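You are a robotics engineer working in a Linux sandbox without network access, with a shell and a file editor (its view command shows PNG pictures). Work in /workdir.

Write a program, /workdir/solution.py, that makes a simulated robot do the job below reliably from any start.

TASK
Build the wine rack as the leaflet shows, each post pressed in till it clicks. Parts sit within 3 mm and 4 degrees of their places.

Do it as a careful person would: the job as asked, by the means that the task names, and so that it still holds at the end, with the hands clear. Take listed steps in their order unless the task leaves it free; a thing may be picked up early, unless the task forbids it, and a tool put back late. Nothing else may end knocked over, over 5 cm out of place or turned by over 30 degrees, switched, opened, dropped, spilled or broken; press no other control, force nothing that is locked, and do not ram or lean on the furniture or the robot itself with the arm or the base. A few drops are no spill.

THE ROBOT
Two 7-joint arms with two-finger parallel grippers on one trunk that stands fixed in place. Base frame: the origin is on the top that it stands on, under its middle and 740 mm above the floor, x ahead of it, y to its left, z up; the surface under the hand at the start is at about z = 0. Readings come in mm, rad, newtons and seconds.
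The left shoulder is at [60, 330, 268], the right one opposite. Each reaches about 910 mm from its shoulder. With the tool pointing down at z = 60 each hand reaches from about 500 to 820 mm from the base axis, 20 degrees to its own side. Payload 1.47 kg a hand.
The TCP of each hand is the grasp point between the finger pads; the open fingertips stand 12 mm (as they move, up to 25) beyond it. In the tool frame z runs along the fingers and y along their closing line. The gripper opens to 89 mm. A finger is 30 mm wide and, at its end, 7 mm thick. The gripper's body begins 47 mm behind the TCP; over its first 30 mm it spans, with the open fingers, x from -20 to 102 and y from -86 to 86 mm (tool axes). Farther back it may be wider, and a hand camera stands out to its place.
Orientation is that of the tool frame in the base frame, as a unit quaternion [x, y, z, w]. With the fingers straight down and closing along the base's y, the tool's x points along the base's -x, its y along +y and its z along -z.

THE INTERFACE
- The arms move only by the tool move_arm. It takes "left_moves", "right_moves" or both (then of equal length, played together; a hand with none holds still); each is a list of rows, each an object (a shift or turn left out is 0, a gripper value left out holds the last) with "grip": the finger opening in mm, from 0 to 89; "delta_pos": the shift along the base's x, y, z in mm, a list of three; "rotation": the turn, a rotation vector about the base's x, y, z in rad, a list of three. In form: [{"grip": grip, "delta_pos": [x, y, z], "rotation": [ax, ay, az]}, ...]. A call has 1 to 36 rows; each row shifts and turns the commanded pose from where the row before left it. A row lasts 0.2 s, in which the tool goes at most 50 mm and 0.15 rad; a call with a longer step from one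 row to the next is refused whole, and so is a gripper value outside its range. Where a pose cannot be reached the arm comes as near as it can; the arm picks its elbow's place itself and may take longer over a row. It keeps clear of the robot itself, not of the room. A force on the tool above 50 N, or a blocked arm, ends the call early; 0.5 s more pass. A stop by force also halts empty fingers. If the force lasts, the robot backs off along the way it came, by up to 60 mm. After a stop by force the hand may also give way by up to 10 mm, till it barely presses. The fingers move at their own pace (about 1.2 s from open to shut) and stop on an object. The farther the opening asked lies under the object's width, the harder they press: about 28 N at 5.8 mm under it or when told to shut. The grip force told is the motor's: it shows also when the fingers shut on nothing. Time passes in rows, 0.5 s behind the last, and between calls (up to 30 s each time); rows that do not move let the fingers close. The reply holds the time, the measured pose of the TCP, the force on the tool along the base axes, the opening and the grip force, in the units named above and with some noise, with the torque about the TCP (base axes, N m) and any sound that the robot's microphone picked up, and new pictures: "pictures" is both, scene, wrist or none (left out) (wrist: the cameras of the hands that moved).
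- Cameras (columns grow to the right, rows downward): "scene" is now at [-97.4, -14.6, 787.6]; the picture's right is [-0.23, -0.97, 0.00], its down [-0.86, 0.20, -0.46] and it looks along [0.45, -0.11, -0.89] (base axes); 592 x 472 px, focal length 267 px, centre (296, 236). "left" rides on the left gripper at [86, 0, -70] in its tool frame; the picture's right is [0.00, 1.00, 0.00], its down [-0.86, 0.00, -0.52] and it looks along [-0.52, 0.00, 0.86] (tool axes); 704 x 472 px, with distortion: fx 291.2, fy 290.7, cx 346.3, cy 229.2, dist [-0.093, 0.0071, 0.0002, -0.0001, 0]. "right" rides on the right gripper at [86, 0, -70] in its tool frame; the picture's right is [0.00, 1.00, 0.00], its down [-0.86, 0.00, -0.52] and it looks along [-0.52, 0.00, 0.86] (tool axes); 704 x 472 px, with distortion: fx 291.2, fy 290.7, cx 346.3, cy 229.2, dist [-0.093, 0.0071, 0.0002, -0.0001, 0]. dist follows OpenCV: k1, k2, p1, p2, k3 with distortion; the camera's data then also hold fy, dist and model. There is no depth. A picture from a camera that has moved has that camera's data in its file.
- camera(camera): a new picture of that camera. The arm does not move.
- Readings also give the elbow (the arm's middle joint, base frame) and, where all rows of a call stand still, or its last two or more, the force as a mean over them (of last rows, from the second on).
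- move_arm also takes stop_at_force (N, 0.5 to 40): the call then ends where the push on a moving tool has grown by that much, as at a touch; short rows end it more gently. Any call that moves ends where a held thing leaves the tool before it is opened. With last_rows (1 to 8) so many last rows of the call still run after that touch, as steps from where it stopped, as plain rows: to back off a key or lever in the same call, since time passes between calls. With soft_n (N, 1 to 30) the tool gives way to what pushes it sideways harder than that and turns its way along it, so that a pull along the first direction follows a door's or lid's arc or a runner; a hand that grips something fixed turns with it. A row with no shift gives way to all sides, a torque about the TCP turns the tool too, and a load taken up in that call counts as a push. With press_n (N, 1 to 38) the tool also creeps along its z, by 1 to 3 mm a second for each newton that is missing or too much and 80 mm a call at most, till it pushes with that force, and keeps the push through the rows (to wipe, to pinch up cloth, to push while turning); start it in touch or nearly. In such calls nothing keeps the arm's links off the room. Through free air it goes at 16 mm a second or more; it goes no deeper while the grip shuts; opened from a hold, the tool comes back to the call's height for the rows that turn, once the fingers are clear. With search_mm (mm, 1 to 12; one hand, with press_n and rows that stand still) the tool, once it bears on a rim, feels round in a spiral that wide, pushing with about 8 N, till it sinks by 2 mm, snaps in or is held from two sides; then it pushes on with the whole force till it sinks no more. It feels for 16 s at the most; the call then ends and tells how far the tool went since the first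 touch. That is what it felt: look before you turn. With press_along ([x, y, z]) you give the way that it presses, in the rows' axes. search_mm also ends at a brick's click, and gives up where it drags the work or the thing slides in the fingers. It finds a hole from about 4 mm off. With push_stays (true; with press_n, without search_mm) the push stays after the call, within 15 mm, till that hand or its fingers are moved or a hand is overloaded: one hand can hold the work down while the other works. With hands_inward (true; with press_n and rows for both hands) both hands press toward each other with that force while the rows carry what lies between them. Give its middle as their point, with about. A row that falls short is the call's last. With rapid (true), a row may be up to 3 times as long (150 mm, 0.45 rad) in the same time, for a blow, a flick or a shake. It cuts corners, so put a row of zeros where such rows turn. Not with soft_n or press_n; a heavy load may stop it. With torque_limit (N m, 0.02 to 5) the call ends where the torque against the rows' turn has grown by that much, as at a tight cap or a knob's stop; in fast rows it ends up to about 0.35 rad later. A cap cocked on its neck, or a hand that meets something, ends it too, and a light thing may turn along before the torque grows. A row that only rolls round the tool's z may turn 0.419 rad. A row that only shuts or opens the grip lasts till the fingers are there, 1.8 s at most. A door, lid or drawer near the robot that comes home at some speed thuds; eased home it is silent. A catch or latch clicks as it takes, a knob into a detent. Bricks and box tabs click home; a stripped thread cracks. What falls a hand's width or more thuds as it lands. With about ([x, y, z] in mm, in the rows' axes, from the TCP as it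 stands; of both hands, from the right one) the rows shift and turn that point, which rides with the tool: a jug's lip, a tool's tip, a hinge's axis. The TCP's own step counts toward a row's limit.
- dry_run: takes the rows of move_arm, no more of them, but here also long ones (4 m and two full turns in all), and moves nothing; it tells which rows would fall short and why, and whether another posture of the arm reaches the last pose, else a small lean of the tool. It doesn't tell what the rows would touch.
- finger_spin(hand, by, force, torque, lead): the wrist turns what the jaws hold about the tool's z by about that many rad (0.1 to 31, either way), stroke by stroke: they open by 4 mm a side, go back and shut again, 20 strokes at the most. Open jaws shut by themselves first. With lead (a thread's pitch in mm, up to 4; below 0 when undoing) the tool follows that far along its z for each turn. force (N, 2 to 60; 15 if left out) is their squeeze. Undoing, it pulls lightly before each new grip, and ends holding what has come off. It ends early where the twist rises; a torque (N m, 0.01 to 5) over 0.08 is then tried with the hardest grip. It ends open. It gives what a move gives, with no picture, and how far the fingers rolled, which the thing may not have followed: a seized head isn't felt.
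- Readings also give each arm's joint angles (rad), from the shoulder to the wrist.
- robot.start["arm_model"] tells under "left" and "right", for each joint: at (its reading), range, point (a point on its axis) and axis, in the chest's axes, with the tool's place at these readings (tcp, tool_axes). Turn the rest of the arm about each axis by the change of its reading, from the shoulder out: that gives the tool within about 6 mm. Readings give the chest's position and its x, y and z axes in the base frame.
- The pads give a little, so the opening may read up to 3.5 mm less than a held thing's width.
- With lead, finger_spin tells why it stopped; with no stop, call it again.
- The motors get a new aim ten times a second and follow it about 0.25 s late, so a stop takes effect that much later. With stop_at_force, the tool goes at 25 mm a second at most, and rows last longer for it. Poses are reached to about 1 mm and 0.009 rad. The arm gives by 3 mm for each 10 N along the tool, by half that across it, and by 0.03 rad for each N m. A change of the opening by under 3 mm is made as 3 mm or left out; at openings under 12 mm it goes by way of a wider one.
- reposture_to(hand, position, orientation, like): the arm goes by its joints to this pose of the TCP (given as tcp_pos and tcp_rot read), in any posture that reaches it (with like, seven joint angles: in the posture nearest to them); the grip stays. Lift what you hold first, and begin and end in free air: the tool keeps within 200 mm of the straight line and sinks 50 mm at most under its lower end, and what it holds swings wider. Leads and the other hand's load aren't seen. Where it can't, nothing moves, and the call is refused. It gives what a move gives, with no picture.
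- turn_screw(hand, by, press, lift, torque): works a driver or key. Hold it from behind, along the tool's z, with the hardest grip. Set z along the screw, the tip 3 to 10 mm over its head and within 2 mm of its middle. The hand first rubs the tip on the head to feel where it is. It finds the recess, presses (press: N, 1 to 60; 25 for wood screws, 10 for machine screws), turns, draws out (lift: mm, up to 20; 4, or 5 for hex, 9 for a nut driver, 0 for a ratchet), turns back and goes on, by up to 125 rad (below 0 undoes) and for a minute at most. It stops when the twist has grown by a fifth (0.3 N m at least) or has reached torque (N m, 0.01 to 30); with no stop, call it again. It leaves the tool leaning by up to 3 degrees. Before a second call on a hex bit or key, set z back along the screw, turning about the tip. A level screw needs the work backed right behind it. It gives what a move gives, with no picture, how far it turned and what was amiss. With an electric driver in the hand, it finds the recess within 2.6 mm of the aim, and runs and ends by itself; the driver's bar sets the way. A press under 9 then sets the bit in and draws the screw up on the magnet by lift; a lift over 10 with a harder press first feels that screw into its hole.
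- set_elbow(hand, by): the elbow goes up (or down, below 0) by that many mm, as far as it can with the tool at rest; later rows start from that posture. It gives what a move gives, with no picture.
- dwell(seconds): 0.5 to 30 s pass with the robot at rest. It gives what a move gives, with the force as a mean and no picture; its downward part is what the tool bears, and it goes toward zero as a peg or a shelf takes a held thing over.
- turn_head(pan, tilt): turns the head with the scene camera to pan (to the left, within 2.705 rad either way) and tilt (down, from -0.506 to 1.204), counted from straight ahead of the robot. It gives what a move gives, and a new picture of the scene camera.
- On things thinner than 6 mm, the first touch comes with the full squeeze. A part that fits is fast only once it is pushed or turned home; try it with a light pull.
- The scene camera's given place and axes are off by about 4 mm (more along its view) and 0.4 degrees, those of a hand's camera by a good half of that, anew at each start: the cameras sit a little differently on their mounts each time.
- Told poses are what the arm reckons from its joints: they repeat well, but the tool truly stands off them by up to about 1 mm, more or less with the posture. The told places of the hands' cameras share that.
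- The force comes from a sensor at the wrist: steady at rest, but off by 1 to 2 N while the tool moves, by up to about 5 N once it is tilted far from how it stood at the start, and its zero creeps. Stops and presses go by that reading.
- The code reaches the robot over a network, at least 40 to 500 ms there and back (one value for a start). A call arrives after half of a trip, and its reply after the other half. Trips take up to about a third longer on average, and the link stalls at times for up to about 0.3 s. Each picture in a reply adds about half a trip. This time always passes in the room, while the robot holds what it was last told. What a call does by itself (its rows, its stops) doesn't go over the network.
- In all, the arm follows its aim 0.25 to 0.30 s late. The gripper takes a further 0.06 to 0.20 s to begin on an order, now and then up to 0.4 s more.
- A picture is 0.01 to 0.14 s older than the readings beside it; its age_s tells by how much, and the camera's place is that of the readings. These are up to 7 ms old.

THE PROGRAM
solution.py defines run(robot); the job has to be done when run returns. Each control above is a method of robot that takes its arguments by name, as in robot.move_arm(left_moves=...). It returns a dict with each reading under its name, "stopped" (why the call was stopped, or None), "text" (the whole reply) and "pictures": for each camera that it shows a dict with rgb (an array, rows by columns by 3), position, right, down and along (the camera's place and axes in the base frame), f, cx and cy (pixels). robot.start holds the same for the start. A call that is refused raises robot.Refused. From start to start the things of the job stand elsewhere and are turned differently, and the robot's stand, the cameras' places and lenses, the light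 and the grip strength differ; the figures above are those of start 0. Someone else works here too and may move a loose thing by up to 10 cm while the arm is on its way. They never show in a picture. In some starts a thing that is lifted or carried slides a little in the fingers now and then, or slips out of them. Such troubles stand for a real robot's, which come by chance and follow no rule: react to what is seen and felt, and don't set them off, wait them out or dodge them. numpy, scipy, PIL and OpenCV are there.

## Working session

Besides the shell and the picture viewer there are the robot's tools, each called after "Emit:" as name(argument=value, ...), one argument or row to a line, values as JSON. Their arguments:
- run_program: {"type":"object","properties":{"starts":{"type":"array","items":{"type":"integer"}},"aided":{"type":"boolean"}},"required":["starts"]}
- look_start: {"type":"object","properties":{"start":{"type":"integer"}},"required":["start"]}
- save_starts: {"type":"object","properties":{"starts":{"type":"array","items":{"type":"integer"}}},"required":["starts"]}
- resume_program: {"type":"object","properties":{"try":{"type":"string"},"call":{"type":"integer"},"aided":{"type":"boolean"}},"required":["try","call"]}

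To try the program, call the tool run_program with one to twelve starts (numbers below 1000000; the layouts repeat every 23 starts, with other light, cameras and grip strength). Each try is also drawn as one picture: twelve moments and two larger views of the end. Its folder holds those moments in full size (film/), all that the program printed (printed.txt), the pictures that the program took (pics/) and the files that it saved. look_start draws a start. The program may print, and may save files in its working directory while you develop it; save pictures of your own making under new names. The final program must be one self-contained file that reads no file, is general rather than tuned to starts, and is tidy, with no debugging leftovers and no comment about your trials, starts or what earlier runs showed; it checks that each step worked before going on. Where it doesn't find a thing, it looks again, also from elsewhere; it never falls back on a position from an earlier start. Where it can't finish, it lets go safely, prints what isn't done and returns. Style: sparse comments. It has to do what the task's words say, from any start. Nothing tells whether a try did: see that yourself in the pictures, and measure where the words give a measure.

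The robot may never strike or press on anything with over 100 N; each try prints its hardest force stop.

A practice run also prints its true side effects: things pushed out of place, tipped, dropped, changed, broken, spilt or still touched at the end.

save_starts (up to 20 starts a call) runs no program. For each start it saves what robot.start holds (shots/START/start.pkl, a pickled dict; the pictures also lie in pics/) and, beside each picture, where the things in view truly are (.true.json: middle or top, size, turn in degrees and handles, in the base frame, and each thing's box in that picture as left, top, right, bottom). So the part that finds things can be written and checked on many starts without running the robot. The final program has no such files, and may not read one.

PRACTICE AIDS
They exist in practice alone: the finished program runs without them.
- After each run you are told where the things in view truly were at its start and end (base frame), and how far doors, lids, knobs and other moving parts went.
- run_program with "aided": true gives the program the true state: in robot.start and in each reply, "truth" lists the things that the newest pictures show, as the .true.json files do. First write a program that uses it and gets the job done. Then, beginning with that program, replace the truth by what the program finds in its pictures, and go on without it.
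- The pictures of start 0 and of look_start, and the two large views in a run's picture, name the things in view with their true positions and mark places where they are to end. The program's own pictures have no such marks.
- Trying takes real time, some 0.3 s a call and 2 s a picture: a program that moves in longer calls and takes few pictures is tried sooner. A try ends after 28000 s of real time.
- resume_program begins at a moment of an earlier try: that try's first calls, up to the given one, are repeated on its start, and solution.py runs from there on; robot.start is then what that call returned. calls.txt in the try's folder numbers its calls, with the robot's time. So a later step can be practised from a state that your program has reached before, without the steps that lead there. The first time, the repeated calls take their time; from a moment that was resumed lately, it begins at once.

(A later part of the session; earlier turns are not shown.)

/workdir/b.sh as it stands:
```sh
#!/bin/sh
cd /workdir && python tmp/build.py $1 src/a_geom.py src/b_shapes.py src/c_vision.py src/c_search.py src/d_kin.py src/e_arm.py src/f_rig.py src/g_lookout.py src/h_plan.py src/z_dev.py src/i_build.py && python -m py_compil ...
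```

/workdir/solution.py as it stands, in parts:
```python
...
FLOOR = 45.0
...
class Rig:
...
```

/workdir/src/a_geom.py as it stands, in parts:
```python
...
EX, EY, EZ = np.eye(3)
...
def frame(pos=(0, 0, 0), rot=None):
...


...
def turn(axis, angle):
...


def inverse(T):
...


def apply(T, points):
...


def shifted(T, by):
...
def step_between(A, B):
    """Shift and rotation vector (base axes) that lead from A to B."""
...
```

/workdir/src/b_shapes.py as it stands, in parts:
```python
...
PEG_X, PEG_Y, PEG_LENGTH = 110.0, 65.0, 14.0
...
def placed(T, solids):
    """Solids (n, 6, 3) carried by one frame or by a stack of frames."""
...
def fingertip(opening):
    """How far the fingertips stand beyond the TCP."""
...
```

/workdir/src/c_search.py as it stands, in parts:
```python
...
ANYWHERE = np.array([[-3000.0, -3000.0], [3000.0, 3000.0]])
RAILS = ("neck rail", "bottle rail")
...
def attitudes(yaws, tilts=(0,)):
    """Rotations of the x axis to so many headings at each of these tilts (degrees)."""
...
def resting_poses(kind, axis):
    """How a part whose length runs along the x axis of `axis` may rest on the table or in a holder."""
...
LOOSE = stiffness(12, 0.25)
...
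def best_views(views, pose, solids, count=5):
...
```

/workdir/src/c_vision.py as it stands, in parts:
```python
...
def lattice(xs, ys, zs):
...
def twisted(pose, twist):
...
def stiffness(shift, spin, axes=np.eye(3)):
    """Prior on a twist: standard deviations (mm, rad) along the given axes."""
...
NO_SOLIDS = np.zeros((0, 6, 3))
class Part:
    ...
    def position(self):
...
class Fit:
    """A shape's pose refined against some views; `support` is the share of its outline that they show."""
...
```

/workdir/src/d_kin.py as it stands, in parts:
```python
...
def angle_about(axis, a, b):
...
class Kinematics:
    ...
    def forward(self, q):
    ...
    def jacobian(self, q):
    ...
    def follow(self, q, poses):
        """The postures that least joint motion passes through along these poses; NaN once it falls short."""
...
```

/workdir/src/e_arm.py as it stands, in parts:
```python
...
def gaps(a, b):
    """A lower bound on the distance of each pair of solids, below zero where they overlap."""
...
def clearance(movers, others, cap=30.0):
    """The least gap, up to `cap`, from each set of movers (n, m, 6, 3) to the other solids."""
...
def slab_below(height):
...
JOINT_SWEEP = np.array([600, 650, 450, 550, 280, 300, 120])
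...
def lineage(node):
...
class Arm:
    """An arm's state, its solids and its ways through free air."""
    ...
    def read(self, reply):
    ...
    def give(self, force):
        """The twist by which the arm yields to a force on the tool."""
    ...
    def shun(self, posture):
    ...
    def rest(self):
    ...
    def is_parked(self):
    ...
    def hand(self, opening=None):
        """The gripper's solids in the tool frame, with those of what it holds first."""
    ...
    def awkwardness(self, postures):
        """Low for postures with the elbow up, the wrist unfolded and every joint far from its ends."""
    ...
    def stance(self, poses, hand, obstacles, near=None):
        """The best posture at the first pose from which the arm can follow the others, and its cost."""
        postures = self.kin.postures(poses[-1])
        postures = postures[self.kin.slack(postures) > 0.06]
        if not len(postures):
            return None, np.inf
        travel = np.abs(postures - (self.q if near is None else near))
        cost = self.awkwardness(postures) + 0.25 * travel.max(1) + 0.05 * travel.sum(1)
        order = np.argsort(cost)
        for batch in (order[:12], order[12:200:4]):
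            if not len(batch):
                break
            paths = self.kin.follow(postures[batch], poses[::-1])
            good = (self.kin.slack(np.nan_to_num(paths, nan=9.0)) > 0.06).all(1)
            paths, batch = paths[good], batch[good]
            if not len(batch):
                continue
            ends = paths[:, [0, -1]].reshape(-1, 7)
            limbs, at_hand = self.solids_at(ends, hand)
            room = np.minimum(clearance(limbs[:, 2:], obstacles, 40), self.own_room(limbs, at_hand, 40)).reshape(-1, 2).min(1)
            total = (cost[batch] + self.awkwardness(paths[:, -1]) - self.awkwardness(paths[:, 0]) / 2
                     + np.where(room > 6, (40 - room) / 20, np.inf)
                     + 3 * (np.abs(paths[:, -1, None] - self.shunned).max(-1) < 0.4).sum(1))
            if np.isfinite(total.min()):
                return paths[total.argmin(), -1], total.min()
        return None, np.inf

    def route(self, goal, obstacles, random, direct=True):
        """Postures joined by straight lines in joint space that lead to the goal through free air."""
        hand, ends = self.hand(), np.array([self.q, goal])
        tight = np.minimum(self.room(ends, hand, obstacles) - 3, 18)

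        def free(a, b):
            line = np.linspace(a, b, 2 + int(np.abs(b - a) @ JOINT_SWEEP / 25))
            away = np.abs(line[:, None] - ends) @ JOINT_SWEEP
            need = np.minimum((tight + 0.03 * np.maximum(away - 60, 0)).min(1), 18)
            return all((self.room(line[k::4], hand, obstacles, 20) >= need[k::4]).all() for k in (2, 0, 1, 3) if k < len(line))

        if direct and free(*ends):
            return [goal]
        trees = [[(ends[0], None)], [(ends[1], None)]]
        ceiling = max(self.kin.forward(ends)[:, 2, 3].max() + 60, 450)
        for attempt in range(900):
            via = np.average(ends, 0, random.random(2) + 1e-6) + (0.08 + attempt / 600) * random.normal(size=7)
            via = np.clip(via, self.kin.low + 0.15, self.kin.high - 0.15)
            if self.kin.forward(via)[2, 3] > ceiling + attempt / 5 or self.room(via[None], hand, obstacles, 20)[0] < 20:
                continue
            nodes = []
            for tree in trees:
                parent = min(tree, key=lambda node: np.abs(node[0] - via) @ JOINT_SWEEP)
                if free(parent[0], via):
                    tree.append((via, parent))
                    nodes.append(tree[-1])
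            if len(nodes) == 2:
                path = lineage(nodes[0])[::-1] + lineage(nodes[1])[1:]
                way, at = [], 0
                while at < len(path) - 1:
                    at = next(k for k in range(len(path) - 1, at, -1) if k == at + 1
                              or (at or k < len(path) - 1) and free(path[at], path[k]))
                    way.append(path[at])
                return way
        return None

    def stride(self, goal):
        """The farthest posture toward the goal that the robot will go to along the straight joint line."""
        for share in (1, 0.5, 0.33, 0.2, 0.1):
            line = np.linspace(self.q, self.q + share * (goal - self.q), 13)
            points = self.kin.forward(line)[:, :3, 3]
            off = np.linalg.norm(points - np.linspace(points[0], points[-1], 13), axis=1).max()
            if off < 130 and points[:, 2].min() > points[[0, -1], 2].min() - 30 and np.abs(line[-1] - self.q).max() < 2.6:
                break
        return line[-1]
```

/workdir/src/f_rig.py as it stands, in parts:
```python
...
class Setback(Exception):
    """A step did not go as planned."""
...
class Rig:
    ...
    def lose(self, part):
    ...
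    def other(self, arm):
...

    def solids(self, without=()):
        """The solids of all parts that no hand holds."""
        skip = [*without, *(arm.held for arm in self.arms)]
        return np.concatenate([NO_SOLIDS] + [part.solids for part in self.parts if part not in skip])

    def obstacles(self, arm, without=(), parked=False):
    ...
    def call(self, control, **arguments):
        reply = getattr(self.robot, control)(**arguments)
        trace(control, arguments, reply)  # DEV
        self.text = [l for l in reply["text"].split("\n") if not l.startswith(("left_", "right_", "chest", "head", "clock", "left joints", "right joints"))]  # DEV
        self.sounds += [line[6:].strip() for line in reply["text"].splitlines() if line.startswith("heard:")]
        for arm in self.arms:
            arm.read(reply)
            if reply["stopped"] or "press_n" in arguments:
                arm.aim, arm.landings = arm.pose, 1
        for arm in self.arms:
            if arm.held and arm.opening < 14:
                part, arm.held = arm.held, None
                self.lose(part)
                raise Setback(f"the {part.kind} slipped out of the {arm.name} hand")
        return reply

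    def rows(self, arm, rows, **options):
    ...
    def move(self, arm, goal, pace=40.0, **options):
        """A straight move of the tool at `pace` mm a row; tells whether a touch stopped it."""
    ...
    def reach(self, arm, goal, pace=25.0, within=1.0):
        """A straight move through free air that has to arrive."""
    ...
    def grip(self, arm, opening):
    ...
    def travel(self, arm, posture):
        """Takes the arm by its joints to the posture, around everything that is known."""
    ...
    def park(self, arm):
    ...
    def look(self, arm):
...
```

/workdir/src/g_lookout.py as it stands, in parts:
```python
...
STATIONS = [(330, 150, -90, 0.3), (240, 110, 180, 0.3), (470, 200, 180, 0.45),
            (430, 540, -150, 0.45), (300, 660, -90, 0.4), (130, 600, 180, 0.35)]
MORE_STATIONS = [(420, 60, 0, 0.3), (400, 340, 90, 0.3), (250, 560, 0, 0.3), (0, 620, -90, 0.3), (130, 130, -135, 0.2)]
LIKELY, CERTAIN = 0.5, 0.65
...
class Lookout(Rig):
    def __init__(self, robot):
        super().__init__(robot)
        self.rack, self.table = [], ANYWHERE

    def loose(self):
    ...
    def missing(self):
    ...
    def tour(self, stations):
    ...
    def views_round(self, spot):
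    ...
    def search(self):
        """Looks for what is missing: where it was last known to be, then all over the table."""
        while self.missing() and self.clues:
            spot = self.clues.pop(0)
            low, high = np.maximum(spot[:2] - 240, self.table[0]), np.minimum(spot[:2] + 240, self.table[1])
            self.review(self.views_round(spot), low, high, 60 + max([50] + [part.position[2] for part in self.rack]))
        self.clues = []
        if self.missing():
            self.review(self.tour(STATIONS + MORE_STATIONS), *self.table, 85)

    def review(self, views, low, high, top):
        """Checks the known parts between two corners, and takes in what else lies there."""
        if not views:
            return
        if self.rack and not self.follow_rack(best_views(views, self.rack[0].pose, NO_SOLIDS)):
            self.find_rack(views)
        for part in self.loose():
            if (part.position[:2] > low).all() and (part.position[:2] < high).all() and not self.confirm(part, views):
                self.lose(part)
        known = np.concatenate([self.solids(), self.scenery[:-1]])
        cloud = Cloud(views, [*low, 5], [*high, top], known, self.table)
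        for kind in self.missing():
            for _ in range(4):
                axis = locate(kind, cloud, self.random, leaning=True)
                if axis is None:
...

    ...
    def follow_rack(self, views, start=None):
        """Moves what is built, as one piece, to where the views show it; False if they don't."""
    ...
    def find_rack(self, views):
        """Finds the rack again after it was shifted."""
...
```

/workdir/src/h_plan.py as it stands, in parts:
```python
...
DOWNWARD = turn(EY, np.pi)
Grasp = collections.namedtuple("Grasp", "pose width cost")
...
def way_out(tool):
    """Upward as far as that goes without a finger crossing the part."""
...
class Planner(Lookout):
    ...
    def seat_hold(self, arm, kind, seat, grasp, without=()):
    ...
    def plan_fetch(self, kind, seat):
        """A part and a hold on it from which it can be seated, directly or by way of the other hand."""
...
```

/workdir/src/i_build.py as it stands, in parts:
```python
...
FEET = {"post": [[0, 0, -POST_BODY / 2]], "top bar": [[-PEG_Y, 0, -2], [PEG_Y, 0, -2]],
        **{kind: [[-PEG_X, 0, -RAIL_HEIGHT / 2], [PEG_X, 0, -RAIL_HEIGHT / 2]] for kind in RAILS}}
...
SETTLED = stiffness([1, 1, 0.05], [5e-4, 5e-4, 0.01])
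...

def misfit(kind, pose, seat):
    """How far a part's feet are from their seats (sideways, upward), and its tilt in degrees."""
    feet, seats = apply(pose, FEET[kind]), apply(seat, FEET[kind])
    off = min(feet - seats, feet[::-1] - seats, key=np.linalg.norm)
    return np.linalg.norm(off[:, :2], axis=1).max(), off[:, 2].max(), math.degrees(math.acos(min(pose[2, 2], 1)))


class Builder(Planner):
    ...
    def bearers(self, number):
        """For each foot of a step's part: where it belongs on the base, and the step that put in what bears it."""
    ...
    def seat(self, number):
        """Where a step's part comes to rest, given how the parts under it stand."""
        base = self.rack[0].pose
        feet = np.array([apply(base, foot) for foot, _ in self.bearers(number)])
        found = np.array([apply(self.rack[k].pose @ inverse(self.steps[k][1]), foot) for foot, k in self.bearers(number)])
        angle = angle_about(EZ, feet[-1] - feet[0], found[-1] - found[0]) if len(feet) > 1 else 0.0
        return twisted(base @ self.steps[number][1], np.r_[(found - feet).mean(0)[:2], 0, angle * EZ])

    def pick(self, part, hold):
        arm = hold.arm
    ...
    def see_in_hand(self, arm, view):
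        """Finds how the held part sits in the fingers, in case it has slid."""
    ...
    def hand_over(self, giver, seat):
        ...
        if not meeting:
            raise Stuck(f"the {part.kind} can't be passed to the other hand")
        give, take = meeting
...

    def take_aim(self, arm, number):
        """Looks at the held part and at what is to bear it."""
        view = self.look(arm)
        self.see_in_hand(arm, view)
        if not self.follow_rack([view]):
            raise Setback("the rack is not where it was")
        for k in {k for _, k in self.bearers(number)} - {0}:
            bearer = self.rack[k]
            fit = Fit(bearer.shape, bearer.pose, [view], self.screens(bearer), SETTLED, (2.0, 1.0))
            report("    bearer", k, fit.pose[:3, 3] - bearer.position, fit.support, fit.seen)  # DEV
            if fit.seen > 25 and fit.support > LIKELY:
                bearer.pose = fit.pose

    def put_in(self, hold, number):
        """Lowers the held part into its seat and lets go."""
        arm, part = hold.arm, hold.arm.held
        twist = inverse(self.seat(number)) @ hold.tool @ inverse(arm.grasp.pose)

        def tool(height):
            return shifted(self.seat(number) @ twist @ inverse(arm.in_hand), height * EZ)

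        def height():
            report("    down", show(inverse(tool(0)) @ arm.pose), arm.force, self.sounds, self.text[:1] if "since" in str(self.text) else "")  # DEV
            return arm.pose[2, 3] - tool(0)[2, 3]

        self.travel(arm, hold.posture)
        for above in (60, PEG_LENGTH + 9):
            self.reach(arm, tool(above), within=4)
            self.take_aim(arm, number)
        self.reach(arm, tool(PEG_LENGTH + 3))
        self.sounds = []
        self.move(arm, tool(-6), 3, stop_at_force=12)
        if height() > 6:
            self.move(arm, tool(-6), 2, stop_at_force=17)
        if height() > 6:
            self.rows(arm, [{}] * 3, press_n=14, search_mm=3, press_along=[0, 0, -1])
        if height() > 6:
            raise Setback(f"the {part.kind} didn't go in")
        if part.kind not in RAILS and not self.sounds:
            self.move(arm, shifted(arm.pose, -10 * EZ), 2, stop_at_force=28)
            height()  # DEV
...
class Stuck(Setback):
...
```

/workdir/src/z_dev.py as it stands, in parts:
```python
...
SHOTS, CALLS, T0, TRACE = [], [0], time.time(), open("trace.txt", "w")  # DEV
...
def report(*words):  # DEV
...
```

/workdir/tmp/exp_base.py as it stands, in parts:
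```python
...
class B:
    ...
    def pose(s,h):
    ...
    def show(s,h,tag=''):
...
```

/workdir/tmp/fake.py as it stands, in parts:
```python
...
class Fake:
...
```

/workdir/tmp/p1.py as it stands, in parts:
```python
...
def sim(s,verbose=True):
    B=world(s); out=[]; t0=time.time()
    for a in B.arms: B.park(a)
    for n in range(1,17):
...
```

```bash
cd /workdir && python - <<'E'
def sub(path, old, new, count=1):
    s=open(path).read()
    assert old in s, (path, old)
    open(path,'w').write(s.replace(old,new,count))
p='src/i_build.py'
s=open(p).read()
head=s[:s.index('    def take_aim(self')]
tail='''    def take_aim(self, arm, number):
        """Looks at the held part and at what is to bear it."""
        view = self.look(arm)
        self.see_in_hand(arm, view)
        if not self.follow_rack([view]):
            self.rack_in_doubt = True
            raise Setback("the rack is not where it was")
        for k in {k for _, k in self.bearers(number)} - {0}:
            bearer = self.rack[k]
            fit = Fit(bearer.shape, bearer.pose, [view], self.screens(bearer), SETTLED, (2.0, 1.0))
            report("    bearer", k, fit.pose[:3, 3] - bearer.position, fit.support, fit.seen)  # DEV
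            if fit.seen > 25 and fit.support > LIKELY:
                bearer.pose = fit.pose

    def put_in(self, hold, number):
        """Lowers the held part into its seat and lets go."""
        arm, part = hold.arm, hold.arm.held
        twist = inverse(self.seat(number)) @ hold.tool @ inverse(arm.grasp.pose)

        def tool(height):
            return shifted(self.seat(number) @ twist @ inverse(arm.in_hand), height * EZ)

        def height():
            return arm.pose[2, 3] - tool(0)[2, 3]

        def note(word):  # DEV
            report("    " + word, show(inverse(tool(0)) @ arm.pose), arm.force, self.sounds, self.text[:1] if "since" in str(self.text) else "")  # DEV

        self.travel(arm, hold.posture)
        for above in (60, PEG_LENGTH + 9):
            self.reach(arm, tool(above), within=4)
            self.take_aim(arm, number)
        self.reach(arm, tool(PEG_LENGTH + 3))
        self.move(arm, tool(-14), 3, stop_at_force=12)
        note("down")  # DEV
        if height() > 3.5:
            self.rows(arm, [{}] * 3, press_n=14, search_mm=3, press_along=[0, 0, -1])
            note("search")  # DEV
        if height() > 6:
            arm.shun(hold.posture)
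            raise Setback(f"the {part.kind} didn't go in")
        if part.kind not in RAILS:
            self.bear_down(arm, (20, 26))
            note("pressed")  # DEV
        part.pose = self.seat(number)
        self.let_go(arm, hold.opening)

    def bear_down(self, arm, forces):
        """Pushes straight down from a touch, with each of these forces in turn till something clicks."""
        touch, asked = arm.pose, 0.0
        for force in forces:
            if "snap" not in self.sounds:
                asked += force - (arm.force[2] if asked else 0)
                self.move(arm, twisted(touch, arm.give(-asked * EZ)), 2)
                report("      bear", force, asked, np.concatenate(step_between(touch, arm.pose)), arm.force, self.sounds)  # DEV
        if asked:
            self.move(arm, arm.pose, 10)

    def let_go(self, arm, opening):
        arm.held = None
        self.grip(arm, opening)
        self.move(arm, shifted(arm.pose, 90 * way_out(arm.pose)), 30)

    def set_down(self, arm):
        """Puts what the hand holds on a free spot of the table."""
        part, (low, high) = arm.held, self.table[:, 1]
        axes = [frame(spot, rot) for spot in lattice(np.arange(220, 520, 45), np.arange(low + 140, high - 140, 45), [0])
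                for rot in attitudes(8, (0, 90) if part.kind == "post" else (0,))]
        poses = np.array([pose for axis in axes for pose in resting_poses(part.kind, axis)])
        poses = poses[(poses @ arm.grasp.pose)[:, 2, 2] < -0.4]
        room = clearance(placed(poses, part.shape.solids), np.concatenate([self.solids(), self.scenery]), 60)
        merit = room - np.linalg.norm(poses[:, :3, 3] - part.position, axis=1) / 30
        holds = (self.hold(arm, part.kind, pose, arm.grasp) for pose in poses[np.argsort(-merit)[:min(60, (room > 8).sum())]])
        hold = next(filter(None, holds), None)
        if not hold:
            raise Setback(f"there is no place to put the {part.kind} down")
        self.travel(arm, hold.posture)
        self.reach(arm, shifted(hold.tool, 15 * EZ), within=3)
        self.move(arm, shifted(hold.tool, -20 * EZ), 3, stop_at_force=4)
        part.prior = LOOSE
        self.let_go(arm, hold.opening)

    def press_on(self, part, foot):
        """Presses with shut fingertips on the top of the part, over one of its feet."""
        spot = frame([foot[0], foot[1], part.shape.half[2]])
        for pitch in (0, 0.25, -0.25):
            grasp = Grasp(turn(EY, pitch) @ DOWNWARD @ frame(-fingertip(0) * EZ), 0, 0)
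            holds = [self.hold(arm, "post", part.pose @ spot, grasp, [part]) for arm in self.arms]
            hold = min(filter(None, holds), key=lambda hold: hold.cost + 5 * hold.arm.is_parked(), default=None)
            if hold:
                break
        else:
            raise Setback(f"the top of the {part.kind} is out of reach")
        arm = hold.arm
        self.park(self.other(arm))
        self.travel(arm, hold.posture)
        self.grip(arm, 0)
        self.reach(arm, shifted(hold.tool, 18 * EZ))
        touched = self.move(arm, shifted(hold.tool, -10 * EZ), 3, stop_at_force=4)
        report("    thumb", show(inverse(hold.tool) @ arm.pose), arm.force, self.sounds)  # DEV
        if touched:
            self.bear_down(arm, (26, 34, 39, 43))
        self.move(arm, shifted(hold.tool, 70 * EZ), 30)
        self.grip(arm, 44)

    def sits(self, part, number):
        """Looks whether the part is in its seat, from more sides if one look leaves a doubt."""
        views = [self.look(min(self.arms, key=Arm.is_parked))]
        for last in (False, True):
            self.follow_rack(views)
            seat, screens = self.seat(number), self.screens(part)
            snug = Fit(part.shape, seat, views, screens, SETTLED, (2.0, 1.0))
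            free = Fit(part.shape, seat, views, screens, stiffness(4, 0.05))
            report("    sits", show(inverse(self.rack[0].pose @ self.steps[number][1]) @ free.pose), free.support, snug.support, free.seen)  # DEV
            if snug.support > max(free.support - 0.05, CERTAIN) or free.support > CERTAIN and seated(part.kind, free.pose, seat):
                part.pose = snug.pose
                return True
            views += [] if last else self.views_round(seat[:3, 3])
        return False

    def fetch(self, kind, seat):
        choice = self.plan_fetch(kind, seat)
        if not choice:
            raise Setback(f"no {kind} can be reached")
        part, hold = choice
        report("  pick", hold.arm.name, show(part.pose), "grasp", show(hold.grasp.pose @ DOWNWARD), hold.opening, hold.cost)  # DEV
        self.grudges[part, hold.arm, id(hold.grasp)] += 1.5
        self.grudges[part, hold.arm] += 0.5
        self.sounds = []
        self.pick(part, hold)
        return hold.arm

    def bring(self, number):
        """Gets a part of the step's kind into its seat, going on with the one in hand if there is one."""
        kind = self.steps[number][0]
        arm = self.busy_arm() or self.fetch(kind, self.seat(number))
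        part, hold = arm.held, self.seat_hold(arm, kind, self.seat(number), arm.grasp)
        if not hold:
            self.hand_over(arm, self.seat(number))
            arm = self.other(arm)
            hold = self.seat_hold(arm, kind, self.seat(number), arm.grasp)
        if not hold:
            raise Setback(f"the {kind} can't be seated as it is held")
        self.park(self.other(arm))
        self.put_in(hold, number)
        if not self.sits(part, number):
            self.lose(part)
            raise Setback(f"the {kind} doesn't sit")
        return part

    def add(self, number):
        kind = self.steps[number][0]
        self.search()
        if not self.rack:
            raise Setback("the base is not to be seen")
        there = [part for part in self.loose() if part.kind == kind and seated(kind, part.pose, self.seat(number))]
        part = there[0] if there else self.bring(number)
        if kind == "top bar":
            for foot in FEET[kind]:
                self.sounds = []
                self.press_on(part, foot)
        for _ in range(2):
            if kind == "post" and "snap" not in self.sounds:
                self.press_on(part, FEET[kind][0])
        if kind == "post" and "snap" not in self.sounds:
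            print(f"Not done: the post of step {number} stands in its hole but did not click.")
        self.rack.append(part)

    def withdraw(self):
        for arm in self.arms:
            if arm.pose[2, 3] < 340:
                self.move(arm, shifted(arm.pose, min(80, 380 - arm.pose[2, 3]) * way_out(arm.pose)), 25)

    def persist(self, action, *arguments, attempts=8):
        """Tries an action till it works; a part that keeps failing is put down to be taken afresh."""
        for attempt in range(attempts):
            try:
                if attempt:
                    self.withdraw()
                if attempt in (3, 6) and self.busy_arm():
                    self.set_down(self.busy_arm())
                action(*arguments)
                return None
            except (Setback, self.robot.Refused) as setback:
                report("SETBACK", setback)  # DEV
                trouble = setback
        return trouble

    def clear_away(self):
        for arm in self.arms:
            if arm.held:
                self.set_down(arm)
        for arm in sorted(self.arms, key=Arm.is_parked):
            self.park(arm)

    def build(self):
        trouble = self.persist(self.survey, attempts=3)
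        while not trouble and len(self.rack) < len(self.steps):
            report("STEP", len(self.rack), self.steps[len(self.rack)][0], "call", CALLS[0])  # DEV
            trouble = self.persist(self.add, max(len(self.rack), 1))
        if trouble:
            left = collections.Counter(kind for kind, _ in self.steps[max(len(self.rack), 1):])
            print(f"Not done, as {trouble}. Still to be put in:", ", ".join(f"{n} x {kind}" for kind, n in left.items()))
            self.withdraw()
        if self.persist(self.clear_away, attempts=3):
            print("Not done: the hands could not be taken back to their rest.")
        elif not trouble:
            print("The wine rack is built.")


def run(robot):
    Builder(robot).build()
'''
open(p,'w').write(head+tail)
sub(p,'''def misfit(kind, pose, seat):
    """How far a part's feet are from their seats (sideways, upward), and its tilt in degrees."""
    feet, seats = apply(pose, FEET[kind]), apply(seat, FEET[kind])
    off = min(feet - seats, feet[::-1] - seats, key=np.linalg.norm)
    return np.linalg.norm(off[:, :2], axis=1).max(), off[:, 2].max(), math.degrees(math.acos(min(pose[2, 2], 1)))
''','''def seated(kind, pose, seat):
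    """Whether a part in this pose stands upright with its feet in their seats."""
    feet, seats = apply(pose, FEET[kind]), apply(seat, FEET[kind])
    off = min(feet - seats, feet[::-1] - seats, key=np.linalg.norm)
    return np.linalg.norm(off[:, :2], axis=1).max() < 4 and off[:, 2].max() < 5 and pose[2, 2] > math.cos(0.07)
''')
sub(p,'raise Stuck(f"the {part.kind} can\'t be passed','raise Setback(f"the {part.kind} can\'t be passed')
sub(p,'''        angle = angle_about(EZ, feet[-1] - feet[0], found[-1] - found[0]) if len(feet) > 1 else 0.0
        return twisted(base @ self.steps[number][1], np.r_[(found - feet).mean(0)[:2], 0, angle * EZ])
''','''        angle = angle_about(EZ, feet[-1] - feet[0], found[-1] - found[0]) if len(feet) > 1 else 0.0
        share = 0.5 if kind in RAILS else 1.0  # a rail has play, so it is drawn toward its proper place
        return twisted(base @ place, share * np.r_[(found - feet).mean(0)[:2], 0, angle * EZ])
''')
sub(p,'''        base = self.rack[0].pose
        feet = np''','''        base, (kind, place) = self.rack[0].pose, self.steps[number]
        feet = np''')
p='src/f_rig.py'
sub(p,'''    def solids(self, without=()):''','''    def busy_arm(self):
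        return next((arm for arm in self.arms if arm.held), None)

    def solids(self, without=()):''')
p='src/g_lookout.py'
sub(p,'''        self.rack, self.table = [], ANYWHERE
''','''        self.rack, self.rack_in_doubt, self.table = [], False, ANYWHERE
''')
sub(p,'''        """Looks for what is missing: where it was last known to be, then all over the table."""
        while self.missing() and self.clues:
            spot = self.clues.pop(0)
            low, high = np.maximum(spot[:2] - 240, self.table[0]), np.minimum(spot[:2] + 240, self.table[1])
            self.review(self.views_round(spot), low, high, 60 + max([50] + [part.position[2] for part in self.rack]))
        self.clues = []
        if self.missing():
            self.review(self.tour(STATIONS + MORE_STATIONS), *self.table, 85)
''','''        """Looks for what is missing: where it was last known to be, then all over the table."""
        if self.rack_in_doubt:
            self.search_round(self.rack[0].position)
        while self.missing() and self.clues:
            self.search_round(self.clues.pop(0))
        self.clues = []
        if self.missing():
            self.review(self.tour(STATIONS + MORE_STATIONS), *self.table, 85)

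    def search_round(self, spot):
        low, high = np.maximum(spot[:2] - 240, self.table[0]), np.minimum(spot[:2] + 240, self.table[1])
        self.review(self.views_round(spot), low, high, 80 + max([30] + [part.position[2] for part in self.rack]))
''')
sub(p,'''        if self.rack and not self.follow_rack(best_views(views, self.rack[0].pose, NO_SOLIDS)):
            self.find_rack(views)
''','''        if self.rack:
            self.rack_in_doubt = not (self.follow_rack(best_views(views, self.rack[0].pose, NO_SOLIDS)) or self.find_rack(views))
''')
sub(p,'''        for arm in self.arms:
            self.park(self.other(arm))
            self.grip(arm, 89)
            for x, y''','''        for arm in (arm for arm in self.arms if not arm.held):
            self.park(self.other(arm))
            self.grip(arm, 89)
            for x, y''')
E
./b.sh && cd tmp && sed -i 's/for a in B.arms: B.park(a)/for a in B.arms: B.park(a)/' p1.py && timeout 550 python p1.py 1 7 12 2>&1 | cut -c1-700
```

```text
1995 solution.py
      res [-0.  0. -0. -0. -0. -0.] 3
      res [-0.  0. -0. -0. -0. -0.] 4
      res [-0.  0. -0. -0.  0. -0.] 3
      res [-0.  0. -0. -0.  0. -0.] 4
      res [-0.  0. -0. -0. -0. -0.] 3
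      res [-0.  0. -0. -0. -0. -0.] 4
      res [ 0. -0. -0. -0.  0. -0.] 3
      res [ 0.  0. -0. -0.  0. -0.] 4
      res [-0. -0. -0.  0. -0.  0.] 3
      res [-0. -0. -0.  0. -0.  0.] 4
      res [-0.  0. -0. -0. -0.  0.] 3
      res [-0.  0. -0. -0. -0.  0.] 4
      res [-0. -0. -0.  0. -0.  0.] 3
      res [-0. -0. -0.  0. -0.  0.] 4
      res [ 0. -0. -0. -0. -0.  0.] 3
      res [-0.  0. -0. -0. -0.  0.] 4
      res [ 0.  0. -0.  0. -0.  0.] 3
      res [ 0. -0. -0.  0. -0.  0.] 4
      res [ 0.  0. -0. -0.  0. -0.] 3
      res [ 0.  0. -0. -0.  0. -0.] 4
      res [ 0. -0. -0.  0. -0.  0.] 3
      res [-0. -0. -0.  0. -0.  0.] 4
      res [-0.  0. -0. -0. -0. -0.] 3
      res [-0.  0. -0. -0. -0. -0.] 4
      res [-0.  0. -0. -0. -0. -0.] 3
      res [-0.  0. -0. -0. -0. -0.] 4
      res [-0.  0. -0. -0. -0. -0.] 3
      res [-0.  0. -0. -0. -0. -0.] 4
      res [-0.  0. -0. -0. -0.  0.] 3
      res [-0.  0. -0. -0. -0. -0.] 4
      res [-0.  0. -0. -0. -0. -0.] 3
      res [-0.  0. -0. -0. -0. -0.] 4
      res [-0.  0. -0. -0. -0.  0.] 3
      res [-0.    0.01 -0.   -0.   -0.    0.  ] 4
      res [-0.  0. -0. -0. -0. -0.] 3
      res [-0.  0. -0. -0. -0. -0.] 4
      res [-0.  0. -0. -0. -0. -0.] 3
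      res [-0.  0. -0. -0. -0. -0.] 4
      res [-0. -0. -0.  0. -0.  0.] 3
      res [-0. -0. -0.  0. -0.  0.] 4
      res [-0.  0.  0. -0. -0. -0.] 3
      res [-0.  0.  0. -0. -0. -0.] 4
      res [-0. -0. -0.  0. -0. -0.] 3
      res [-0. -0. -0.  0. -0. -0.] 4
      res [ 0.  0. -0. -0. -0. -0.] 3
      res [ 0.  0. -0.  0. -0. -0.] 4
      res [-0. -0. -0.  0. -0. -0.] 3
      res [-0. -0. -0.  0. -0. -0.] 4
      res [-0.  0.  0. -0. -0. -0.] 3
      res [-0.  0. -0. -0. -0. -0.] 4
      res [-0.  0. -0. -0. -0. -0.] 3
      res [-0.  0. -0. -0. -0. -0.] 4
      res [-0.  0. -0. -0. -0. -0.] 3
      res [-0.  0. -0. -0. -0. -0.] 4
      res [-0.  0. -0. -0. -0. -0.] 3
      res [-0.  0. -0. -0. -0. -0.] 4
      res [-0.  0. -0. -0. -0. -0.] 3
      res [-0.  0. -0. -0. -0. -0.] 4
      res [-0.  0. -0. -0. -0. -0.] 3
      res [-0.  0. -0. -0. -0. -0.] 4
      res [-0. -0. -0.  0. -0.  0.] 3
      res [-0. -0. -0.  0. -0.  0.] 4
      res [-0.  0.  0. -0.  0. -0.] 3
      res [-0.  0.  0. -0. -0.  0.] 3
      res [-0.  0.  0. -0.  0. -0.] 4
      res [-0.  0. -0. -0. -0.  0.] 3
      res [-0.  0. -0. -0. -0. -0.] 4
1 cpu 14 robot 214 nL(0,-0°,o44 c1.3/0.8 0s) bL(0,-0°,o44 c1.2/2.3 0s) pL(20,-0°,o44 c0.6/0.5 0s) pL(20,-0°,o44 c0.5/0.8 0s) pL(20,-0°,o44 c1.3/0.8 0s) pL(20,-15°,o44 c1.2/1.2 1s) nL(0,-0°,o44 c1.8/0.3 0s) bL(0,-0°,o44 c1.2/0.9 0s) pL(20,-0°,o44 c2.3/0.5 0s) pR(20,-0°,o44 c0.7/0.5 1s) pR(20,-0°,o44 c1.1/0.3 0s) pR(20,-15°,o44 c1.7/1.1 1s) nL(0,-15°,o29 c3.4/0.5 2s) bL(0,-0°,o35 c2.7/0.6 0s) tL(-25,-0°,o44 c2.4/0.6 1s) tR(-25,0°,o44 c0.6/0.9 5s) RELAY [ 445. -160.  200.] [25.  0. 20.  0. -0.  0.]
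      res [-0.  0. -0. -0. -0. -0.] 3
      res [-0.  0. -0. -0. -0. -0.] 4
      res [-0.  0. -0. -0. -0. -0.] 3
      res [-0.  0. -0. -0. -0. -0.] 4
      res [-0.  0. -0. -0. -0.  0.] 3
      res [-0.  0. -0. -0. -0.  0.] 4
7 cpu 0 robot 26 nL(0,-0°,o44 c1.4/0.7 0s) FAIL bottle rail AssertionError() ['    reply = getattr(self.robot, control)(**arguments)', '  File "/workdir/tmp/fake.py", line 20, in move_arm', '    s.t+=.5+.2*len(P); q=s.K[h].follow(q,P)[-1]; assert np.isfinite(q).all() and s.K[h].slack(q)>0', '                                                        ^^^^^^^^^^^^^^^^^^^^^^^^^^^^^^^^^^^^^^^^^^']
      res [-0.  0.  0. -0. -0. -0.] 3
      res [ 0.01 -0.   -0.    0.    0.    0.  ] 4
      res [-0.  0. -0. -0. -0.  0.] 3
      res [-0.  0. -0. -0. -0. -0.] 4
      res [-0.  0. -0. -0. -0.  0.] 3
      res [-0.  0. -0. -0. -0.  0.] 4
      res [-0.  0. -0. -0. -0.  0.] 3
      res [-0.  0. -0. -0. -0.  0.] 4
      res [-0. -0. -0.  0. -0.  0.] 3
      res [-0. -0. -0.  0. -0.  0.] 4
      res [-0.  0. -0. -0. -0.  0.] 3
      res [-0.  0. -0. -0. -0.  0.] 4
      res [-0.  0. -0. -0. -0. -0.] 3
      res [-0.  0. -0. -0. -0. -0.] 4
      res [-0.  0. -0. -0. -0.  0.] 3
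      res [-0.  0. -0. -0. -0.  0.] 4
      res [ 0.  0. -0.  0. -0.  0.] 3
      res [ 0.  0. -0.  0. -0.  0.] 4
      res [-0.  0. -0. -0. -0. -0.] 3
      res [-0.  0. -0. -0. -0. -0.] 4
      res [-0. -0. -0.  0. -0.  0.] 3
      res [-0.  0. -0. -0. -0.  0.] 4
      res [-0. -0. -0.  0. -0.  0.] 3
      res [-0. -0. -0.  0. -0.  0.] 4
      res [-0. -0. -0.  0. -0.  0.] 3
      res [-0. -0. -0.  0. -0.  0.] 4
      res [-0. -0. -0.  0. -0. -0.] 3
      res [-0. -0. -0.  0. -0. -0.] 4
      res [-0.05 -0.03  0.17 -0.02 -0.04 -0.01] 3
      res [-0.04 -0.02  0.13 -0.01 -0.03 -0.  ] 4
      res [-0. -0. -0.  0. -0.  0.] 3
      res [-0. -0. -0.  0. -0.  0.] 4
      res [-0. -0.  0.  0. -0.  0.] 3
      res [-0. -0.  0.  0. -0.  0.] 4
      res [-0. -0. -0.  0. -0.  0.] 3
      res [-0. -0. -0.  0. -0.  0.] 4
      res [ 0. -0. -0. -0. -0. -0.] 3
      res [ 0.  0. -0. -0. -0. -0.] 4
      res [-0. -0. -0.  0. -0. -0.] 3
      res [-0. -0. -0.  0. -0. -0.] 4
      res [-0. -0. -0.  0. -0. -0.] 3
      res [-0. -0. -0.  0. -0. -0.] 4
      res [-0. -0. -0.  0. -0. -0.] 3
      res [-0. -0. -0.  0. -0. -0.] 4
      res [ 0. -0. -0. -0. -0. -0.] 3
      res [-0.  0. -0. -0. -0. -0.] 4
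      res [-0. -0. -0.  0. -0.  0.] 3
      res [-0. -0. -0.  0. -0.  0.] 4
      res [-0. -0. -0.  0. -0.  0.] 3
      res [-0. -0. -0.  0. -0.  0.] 4
      res [-0. -0. -0.  0. -0. -0.] 3
      res [-0. -0. -0.  0. -0. -0.] 4
      res [ 0. -0.  0.  0.  0.  0.] 3
      res [ 0. -0. -0.  0.  0.  0.] 4
      res [-0. -0. -0.  0. -0.  0.] 3
      res [-0. -0. -0.  0. -0.  0.] 4
12 cpu 8 robot 173 nL(0,-0°,o44 c1.7/1.3 0s) bL(0,-0°,o44 c1.1/0.8 0s) pL(20,-0°,o44 c0.5/0.4 0s) pL(20,-0°,o44 c0.5/0.7 0s) pL(20,-0°,o44 c2.2/0.3 0s) pR(20,-0°,o44 c0.5/1.0 1s) nR(0,-0°,o44 c1.1/0.4 0s) bR(0,-0°,o44 c1.9/0.5 0s) pR(20,-0°,o44 c0.9/0.5 1s) pR(20,-0°,o44 c1.5/0.5 1s) pR(20,-15°,o44 c2.6/0.6 1s) pR(20,-15°,o44 c1.5/1.0 1s) nR(-25,-0°,o35 c2.7/0.6 0s) bR(0,-15°,o44 c2.5/0.8 0s) FAIL top bar AssertionError() ['    reply = getattr(self.robot, control)(**arguments)', '  File "/workdir/tmp/fake.py", line 20, in move_arm', '    s.t+=.5+.2*len(P); q=s.K[h].follow(q,P)[-1]; assert np.isfinite(q).all() and s.K[h].slack(q)>0', '                                                        ^^
```

```bash
cd /workdir && sed -i '/report("      res"/d' src/f_rig.py && ./b.sh && cd tmp && sed -i "s/q=s.K\[h\].follow(q,P)\[-1\]; assert np.isfinite(q).all() and s.K\[h\].slack(q)>0/q0=q; path=s.K[h].follow(q,P); q=path[-1]; assert np.isfinite(q).all() and s.K[h].slack(q)>0, (h,q0,path,show(P[0]),show(P[-1]))/" fake.py && sed -i "s/out.append('FAIL %s %r %s'%(kind,e,traceback.format_exc().split('\\\\n')\[-6:-2\]))/out.append('FAIL %s %r'%(kind,e))/" p1.py && timeout 550 python p1.py 7 12 2>&1 | grep -A12 FAIL | sed 's/.*FAIL/FAIL/' | cut -c1-300; python -c "
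from fake import *
K=Fake(1).K['left']; print(K.low,K.high)"
```

```text
1994 solution.py
FAIL bottle rail AssertionError(('left', array([-0.63,  0.35,  2.03,  2.39, -0.39,  0.95, -0.31]), array([[-0.54,  0.25,  1.9 ,  2.44, -0.33,  0.81, -0.37],
       [-0.28,  0.06,  1.62,  2.49, -0.11,  0.66, -0.54],
       [  nan,   nan,   nan,   nan,   nan,   nan,   nan]]), array([ 146.17,  -58.6 ,  126.33, -113.  ,   -0.  , -180.  ]), array([ 146.17,  -58.6 ,   53.  , -113.  ,    0.  , -180.  ])))
FAIL top bar AssertionError(('right', array([-0.62,  0.33,  2.01,  2.44, -0.39,  0.89,  1.28]), array([[-0.51,  0.22,  1.87,  2.48, -0.31,  0.75,  1.21],
       [  nan,   nan,   nan,   nan,   nan,   nan,   nan],
       [  nan,   nan,   nan,   nan,   nan,   nan,   nan]]), array([ 141.  ,   54.  ,  109.34,   22.  ,   -0.  , -180.  ]), array([141.,  54.,  36.,  22.,   0., 180.])))
[-3.05 -2.02 -3.05 -0.05 -3.05 -1.66 -3.05] [3.05 2.06 3.05 3.16 3.05 3.11 3.05]
```

```bash
cd /workdir/tmp && python -c "
from fake import *
K=Fake(1).K['left']
for q in ([-0.63,0.35,2.03,2.39,-0.39,0.95,-0.31],[-0.28,0.06,1.62,2.49,-0.11,0.66,-0.54],[0.92,-0.39,0.13,2.44,0.05,1.09,-1.6],[1.29,-0.69,0.11,2.69,0.08,1.14,-0.23],[1.13,0.05,0.07,1.61,-0.01,1.48,-1.41],[0.85,0.5,0.1,1.0,0,1.5,0],[0.07,-0.01,1.29,1.76,0.01,1.39,1.35],[2.41,-0.47,-0.77,1.97,-0.32,1.52,-2.48],[1,.3,0,2.3,0,.5,0]): print(q,np.linalg.svd(K.jacobian(np.array(q))[1],compute_uv=False)[-1].round(3))"
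```

```text
[-0.63, 0.35, 2.03, 2.39, -0.39, 0.95, -0.31] 0.262
[-0.28, 0.06, 1.62, 2.49, -0.11, 0.66, -0.54] 0.039
[0.92, -0.39, 0.13, 2.44, 0.05, 1.09, -1.6] 0.478
[1.29, -0.69, 0.11, 2.69, 0.08, 1.14, -0.23] 0.495
[1.13, 0.05, 0.07, 1.61, -0.01, 1.48, -1.41] 0.347
[0.85, 0.5, 0.1, 1.0, 0, 1.5, 0] 0.186
[0.07, -0.01, 1.29, 1.76, 0.01, 1.39, 1.35] 0.12
[2.41, -0.47, -0.77, 1.97, -0.32, 1.52, -2.48] 0.36
[1, 0.3, 0, 2.3, 0, 0.5, 0] 0.345
```

```bash
cd /workdir && python - <<'E'
def sub(path, old, new, count=1):
    s=open(path).read()
    assert old in s, (path, old)
    open(path,'w').write(s.replace(old,new,count))
p='src/e_arm.py'
sub(p,'''            total = (cost[batch] + self.awkwardness(paths[:, -1]) - self.awkwardness(paths[:, 0]) / 2
''','''            agility = np.linalg.svd(self.kin.jacobian(paths)[1], compute_uv=False).min((1, 2))
            total = (cost[batch] + self.awkwardness(paths[:, -1]) - self.awkwardness(paths[:, 0]) / 2
                     + 30 * np.maximum(0.18 - agility, 0)
''')
E
./b.sh; cd tmp; (timeout 560 python p1.py 0 1 2 3 4 5 6 7 8 9 10 11 > p1a.txt 2>&1 &  timeout 560 python p1.py 12 13 14 15 16 17 18 19 20 21 22 > p1b.txt 2>&1; wait); cat p1a.txt p1b.txt | awk '{n=gsub(/RELAY/,"RELAY"); f=index($0,"FAIL"); g=index($0,"NONE"); printf "%s(cpu %s, relay %d) %s%s; ", $1,$3,n,(f?substr($0,f,100):""),(g?substr($0,g,200):"")}'
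```

```text
1996 solution.py
0(cpu 20, relay 1) ; 1(cpu 16, relay 1) ; 2(cpu 17, relay 1) ; 3(cpu 16, relay 1) ; 4(cpu 8, relay 0) ; 5(cpu 16, relay 1) ; 6(cpu 10, relay 0) ; 7(cpu 12, relay 0) ; 8(cpu 10, relay 0) ; 9(cpu 19, relay 1) ; 10(cpu 12, relay 0) ; 11(cpu 9, relay 0) ; 12(cpu 18, relay 1) ; 13(cpu 24, relay 2) ; 14(cpu 10, relay 0) FAIL bottle rail Setback('the left arm found no free way'); 15(cpu 16, relay 0) ; 16(cpu 9, relay 0) ; 17(cpu 7, relay 0) ; 18(cpu 10, relay 0) ; 19(cpu 19, relay 0) ; 20(cpu 10, relay 0) ; 21(cpu 9, relay 0) ; 22(cpu 14, relay 0) ; 
```

```bash
cd /workdir/tmp && grep "^14" p1b.txt | cut -c1-400; cat > t3.py <<'E'
import p1
from p1 import *
orig=Rig.travel
def tr(self,arm,posture):
    try: return orig(self,arm,posture)
    except Setback:
        obs=np.concatenate([self.obstacles(arm), slab_below(FLOOR)]); h=arm.hand()
        print(arm.q,posture,show(arm.pose),show(arm.kin.forward(posture)),arm.room(np.array([arm.q,posture]),h,obs),arm.held)
        for q in (arm.q,posture):
            s=arm.solids(q)[4:]; G=np.array([gaps(np.repeat(a[None],len(obs),0),obs) for a in s]); i,j=np.unravel_index(G.argmin(),G.shape); print(G.min(),i,j,len(obs),obs[j,0],obs[j,4])
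        raise
Rig.travel=tr
sim(14)
E
python t3.py | cut -c1-300
```

```text
14 cpu 10 robot 164 nL(0,-0°,o44 c1.4/1.4 0s) bL(0,-0°,o35 c2.1/1.0 0s) pL(20,-0°,o44 c0.9/1.4 0s) pL(20,-0°,o44 c0.4/0.5 0s) pL(20,-0°,o44 c0.5/0.3 0s) pL(20,-0°,o44 c0.9/0.4 1s) nL(0,-0°,o44 c2.8/0.2 0s) bL(25,-0°,o44 c2.1/0.5 0s) pL(20,-0°,o44 c1.2/0.8 0s) pL(20,-0°,o44 c2.2/0.6 0s) pL(20,-15°,o44 c1.2/0.5 1s) pR(20,-0°,o44 c0.6/0.4 0s) nL(0,-15°,o44 c2.5/0.5 1s) FAIL bottle rail Setback('the l
[ 0.58  0.18  0.82  2.18  0.17  0.77 -1.4 ] [ 0.39 -0.38 -0.01  2.06  0.24  1.36 -1.18] [ 110.28 -156.65  144.03 -153.    -15.   -180.  ] [ 402.6   136.37  370.03  -87.    -15.   -180.  ] [ 7.43 30.  ] <c_vision.Part object at 0x7f5245f7b020>
7.434318461605372 25 66 91 [  60.  -330.1  268. ] [ 80.  80. 117.]
96.49997533049725 8 47 91 [398.15 221.25 232.75] [4.3  4.3  6.75]
14 cpu 12 robot 164 nL(0,-0°,o44 c1.4/1.4 0s) bL(0,-0°,o35 c2.1/1.0 0s) pL(20,-0°,o44 c0.9/1.4 1s) pL(20,-0°,o44 c0.4/0.5 0s) pL(20,-0°,o44 c0.5/0.3 0s) pL(20,-0°,o44 c0.9/0.4 1s) nL(0,-0°,o44 c2.8/0.2 0s) bL(25,-0°,o44 c2.1/0.5 0s) pL(20,-0°,o44 c1.2/0.8 0s) pL(20,-0°,o44 c2.2/0.6 0s) pL(20,-15°,o4
```

```bash
cd /workdir && python - <<'E'
p='src/e_arm.py'
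s=open(p).read()
a=s.index('    def route(self'); b=s.index('    def stride(self')
s=s[:a]+'''    def route(self, goal, obstacles, random, direct=True):
        """Postures joined by straight lines in joint space that lead to the goal through free air."""
        hand, ends = self.hand(), np.array([self.q, goal])
        tight = np.minimum(self.room(ends, hand, obstacles) - 3, 18)

        def advance(a, b):
            """How far the line from a toward b is free."""
            line = np.linspace(a, b, 2 + int(np.abs(b - a) @ JOINT_SWEEP / 25))
            away = np.abs(line[:, None] - ends) @ JOINT_SWEEP
            need = np.minimum((tight + 0.03 * np.maximum(away - 60, 0)).min(1), 18)
            for k in range(1, len(line), 16):
                blocked = self.room(line[k:k + 16], hand, obstacles, 20) < need[k:k + 16]
                if blocked.any():
                    return line[max(k + blocked.argmax() - 2, 0)]
            return b

        def grow(tree, toward):
            parent = min(tree, key=lambda node: np.abs(node[0] - toward) @ JOINT_SWEEP)
            reached = advance(parent[0], toward)
            if reached is toward or np.abs(reached - parent[0]) @ JOINT_SWEEP > 70:
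                tree.append((reached, parent))
                return reached
            return None

        if direct and advance(self.q, goal) is goal:
            return [goal]
        trees = [[(end, None)] for end in ends]
        for attempt, via in enumerate(self.detours(ends, random, direct)):
            reached = grow(trees[attempt % 2], via) if np.isfinite(via).all() else None
            if reached is not None and grow(trees[1 - attempt % 2], reached) is reached:
                path = lineage(trees[0][-1])[::-1] + lineage(trees[1][-1])[1:]
                way, at = [], 0
                while at < len(path) - 1:
                    at = next(k for k in range(len(path) - 1, at, -1) if k == at + 1
                              or (at or k < len(path) - 1) and advance(path[at], path[k]) is path[k])
                    way.append(path[at])
                return way
        return None

    def detours(self, ends, random, plain):
        """Postures to try on the way, for each end in turn: first straight above it, then ever wilder ones."""
        poses = self.kin.forward(ends)
        ceiling = max(poses[:, 2, 3].max() + 60, 450)
        for lift in (80, 160, 260) if plain else ():
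            for end, pose in zip(ends, poses):
                heights = np.linspace(0, min(lift, ceiling - pose[2, 3]), 8)
                via = self.kin.follow(end, [shifted(pose, height * EZ) for height in heights])[-1]
                yield via.clip(self.kin.low + 0.08, self.kin.high - 0.08)
        for attempt in range(900):
            via = np.average(ends, 0, random.random(2) + 1e-6) + (0.08 + attempt / 600) * random.normal(size=7)
            via = via.clip(self.kin.low + 0.15, self.kin.high - 0.15)
            if self.kin.forward(via)[2, 3] < ceiling + attempt / 5:
                yield via

'''+s[b:]
open(p,'w').write(s)
E
./b.sh; cd tmp; cat > p1all.sh <<'E'
(timeout 560 python p1.py 0 1 2 3 4 5 6 7 8 9 10 11 > p1a.txt 2>&1 &  timeout 560 python p1.py 12 13 14 15 16 17 18 19 20 21 22 > p1b.txt 2>&1; wait); cat p1a.txt p1b.txt | awk '{n=gsub(/RELAY/,"RELAY"); f=index($0,"FAIL"); g=index($0,"NONE"); printf "%s(cpu %s, t %s, relay %d) %s%s; ", $1,$3,$5,n,(f?substr($0,f,100):""),(g?substr($0,g,200):"")}' | cut -c1-2000
E
sh p1all.sh
```

```text
2014 solution.py
0(cpu 18, t 216, relay 1) ; 1(cpu 16, t 219, relay 1) ; 2(cpu 18, t 232, relay 1) ; 3(cpu 15, t 227, relay 1) ; 4(cpu 9, t 191, relay 0) ; 5(cpu 16, t 210, relay 1) ; 6(cpu 10, t 193, relay 0) ; 7(cpu 12, t 208, relay 0) ; 8(cpu 11, t 192, relay 0) ; 9(cpu 19, t 214, relay 1) ; 10(cpu 12, t 199, relay 0) ; 11(cpu 9, t 200, relay 0) ; 12(cpu 15, t 218, relay 1) ; 13(cpu 25, t 232, relay 2) ; 14(cpu 18, t 215, relay 1) ; 15(cpu 16, t 194, relay 0) ; 16(cpu 10, t 199, relay 0) ; 17(cpu 7, t 197, relay 0) ; 18(cpu 10, t 197, relay 0) ; 19(cpu 19, t 209, relay 0) ; 20(cpu 9, t 207, relay 0) ; 21(cpu 8, t 206, relay 0) ; 22(cpu 14, t 208, relay 0) ; 
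```

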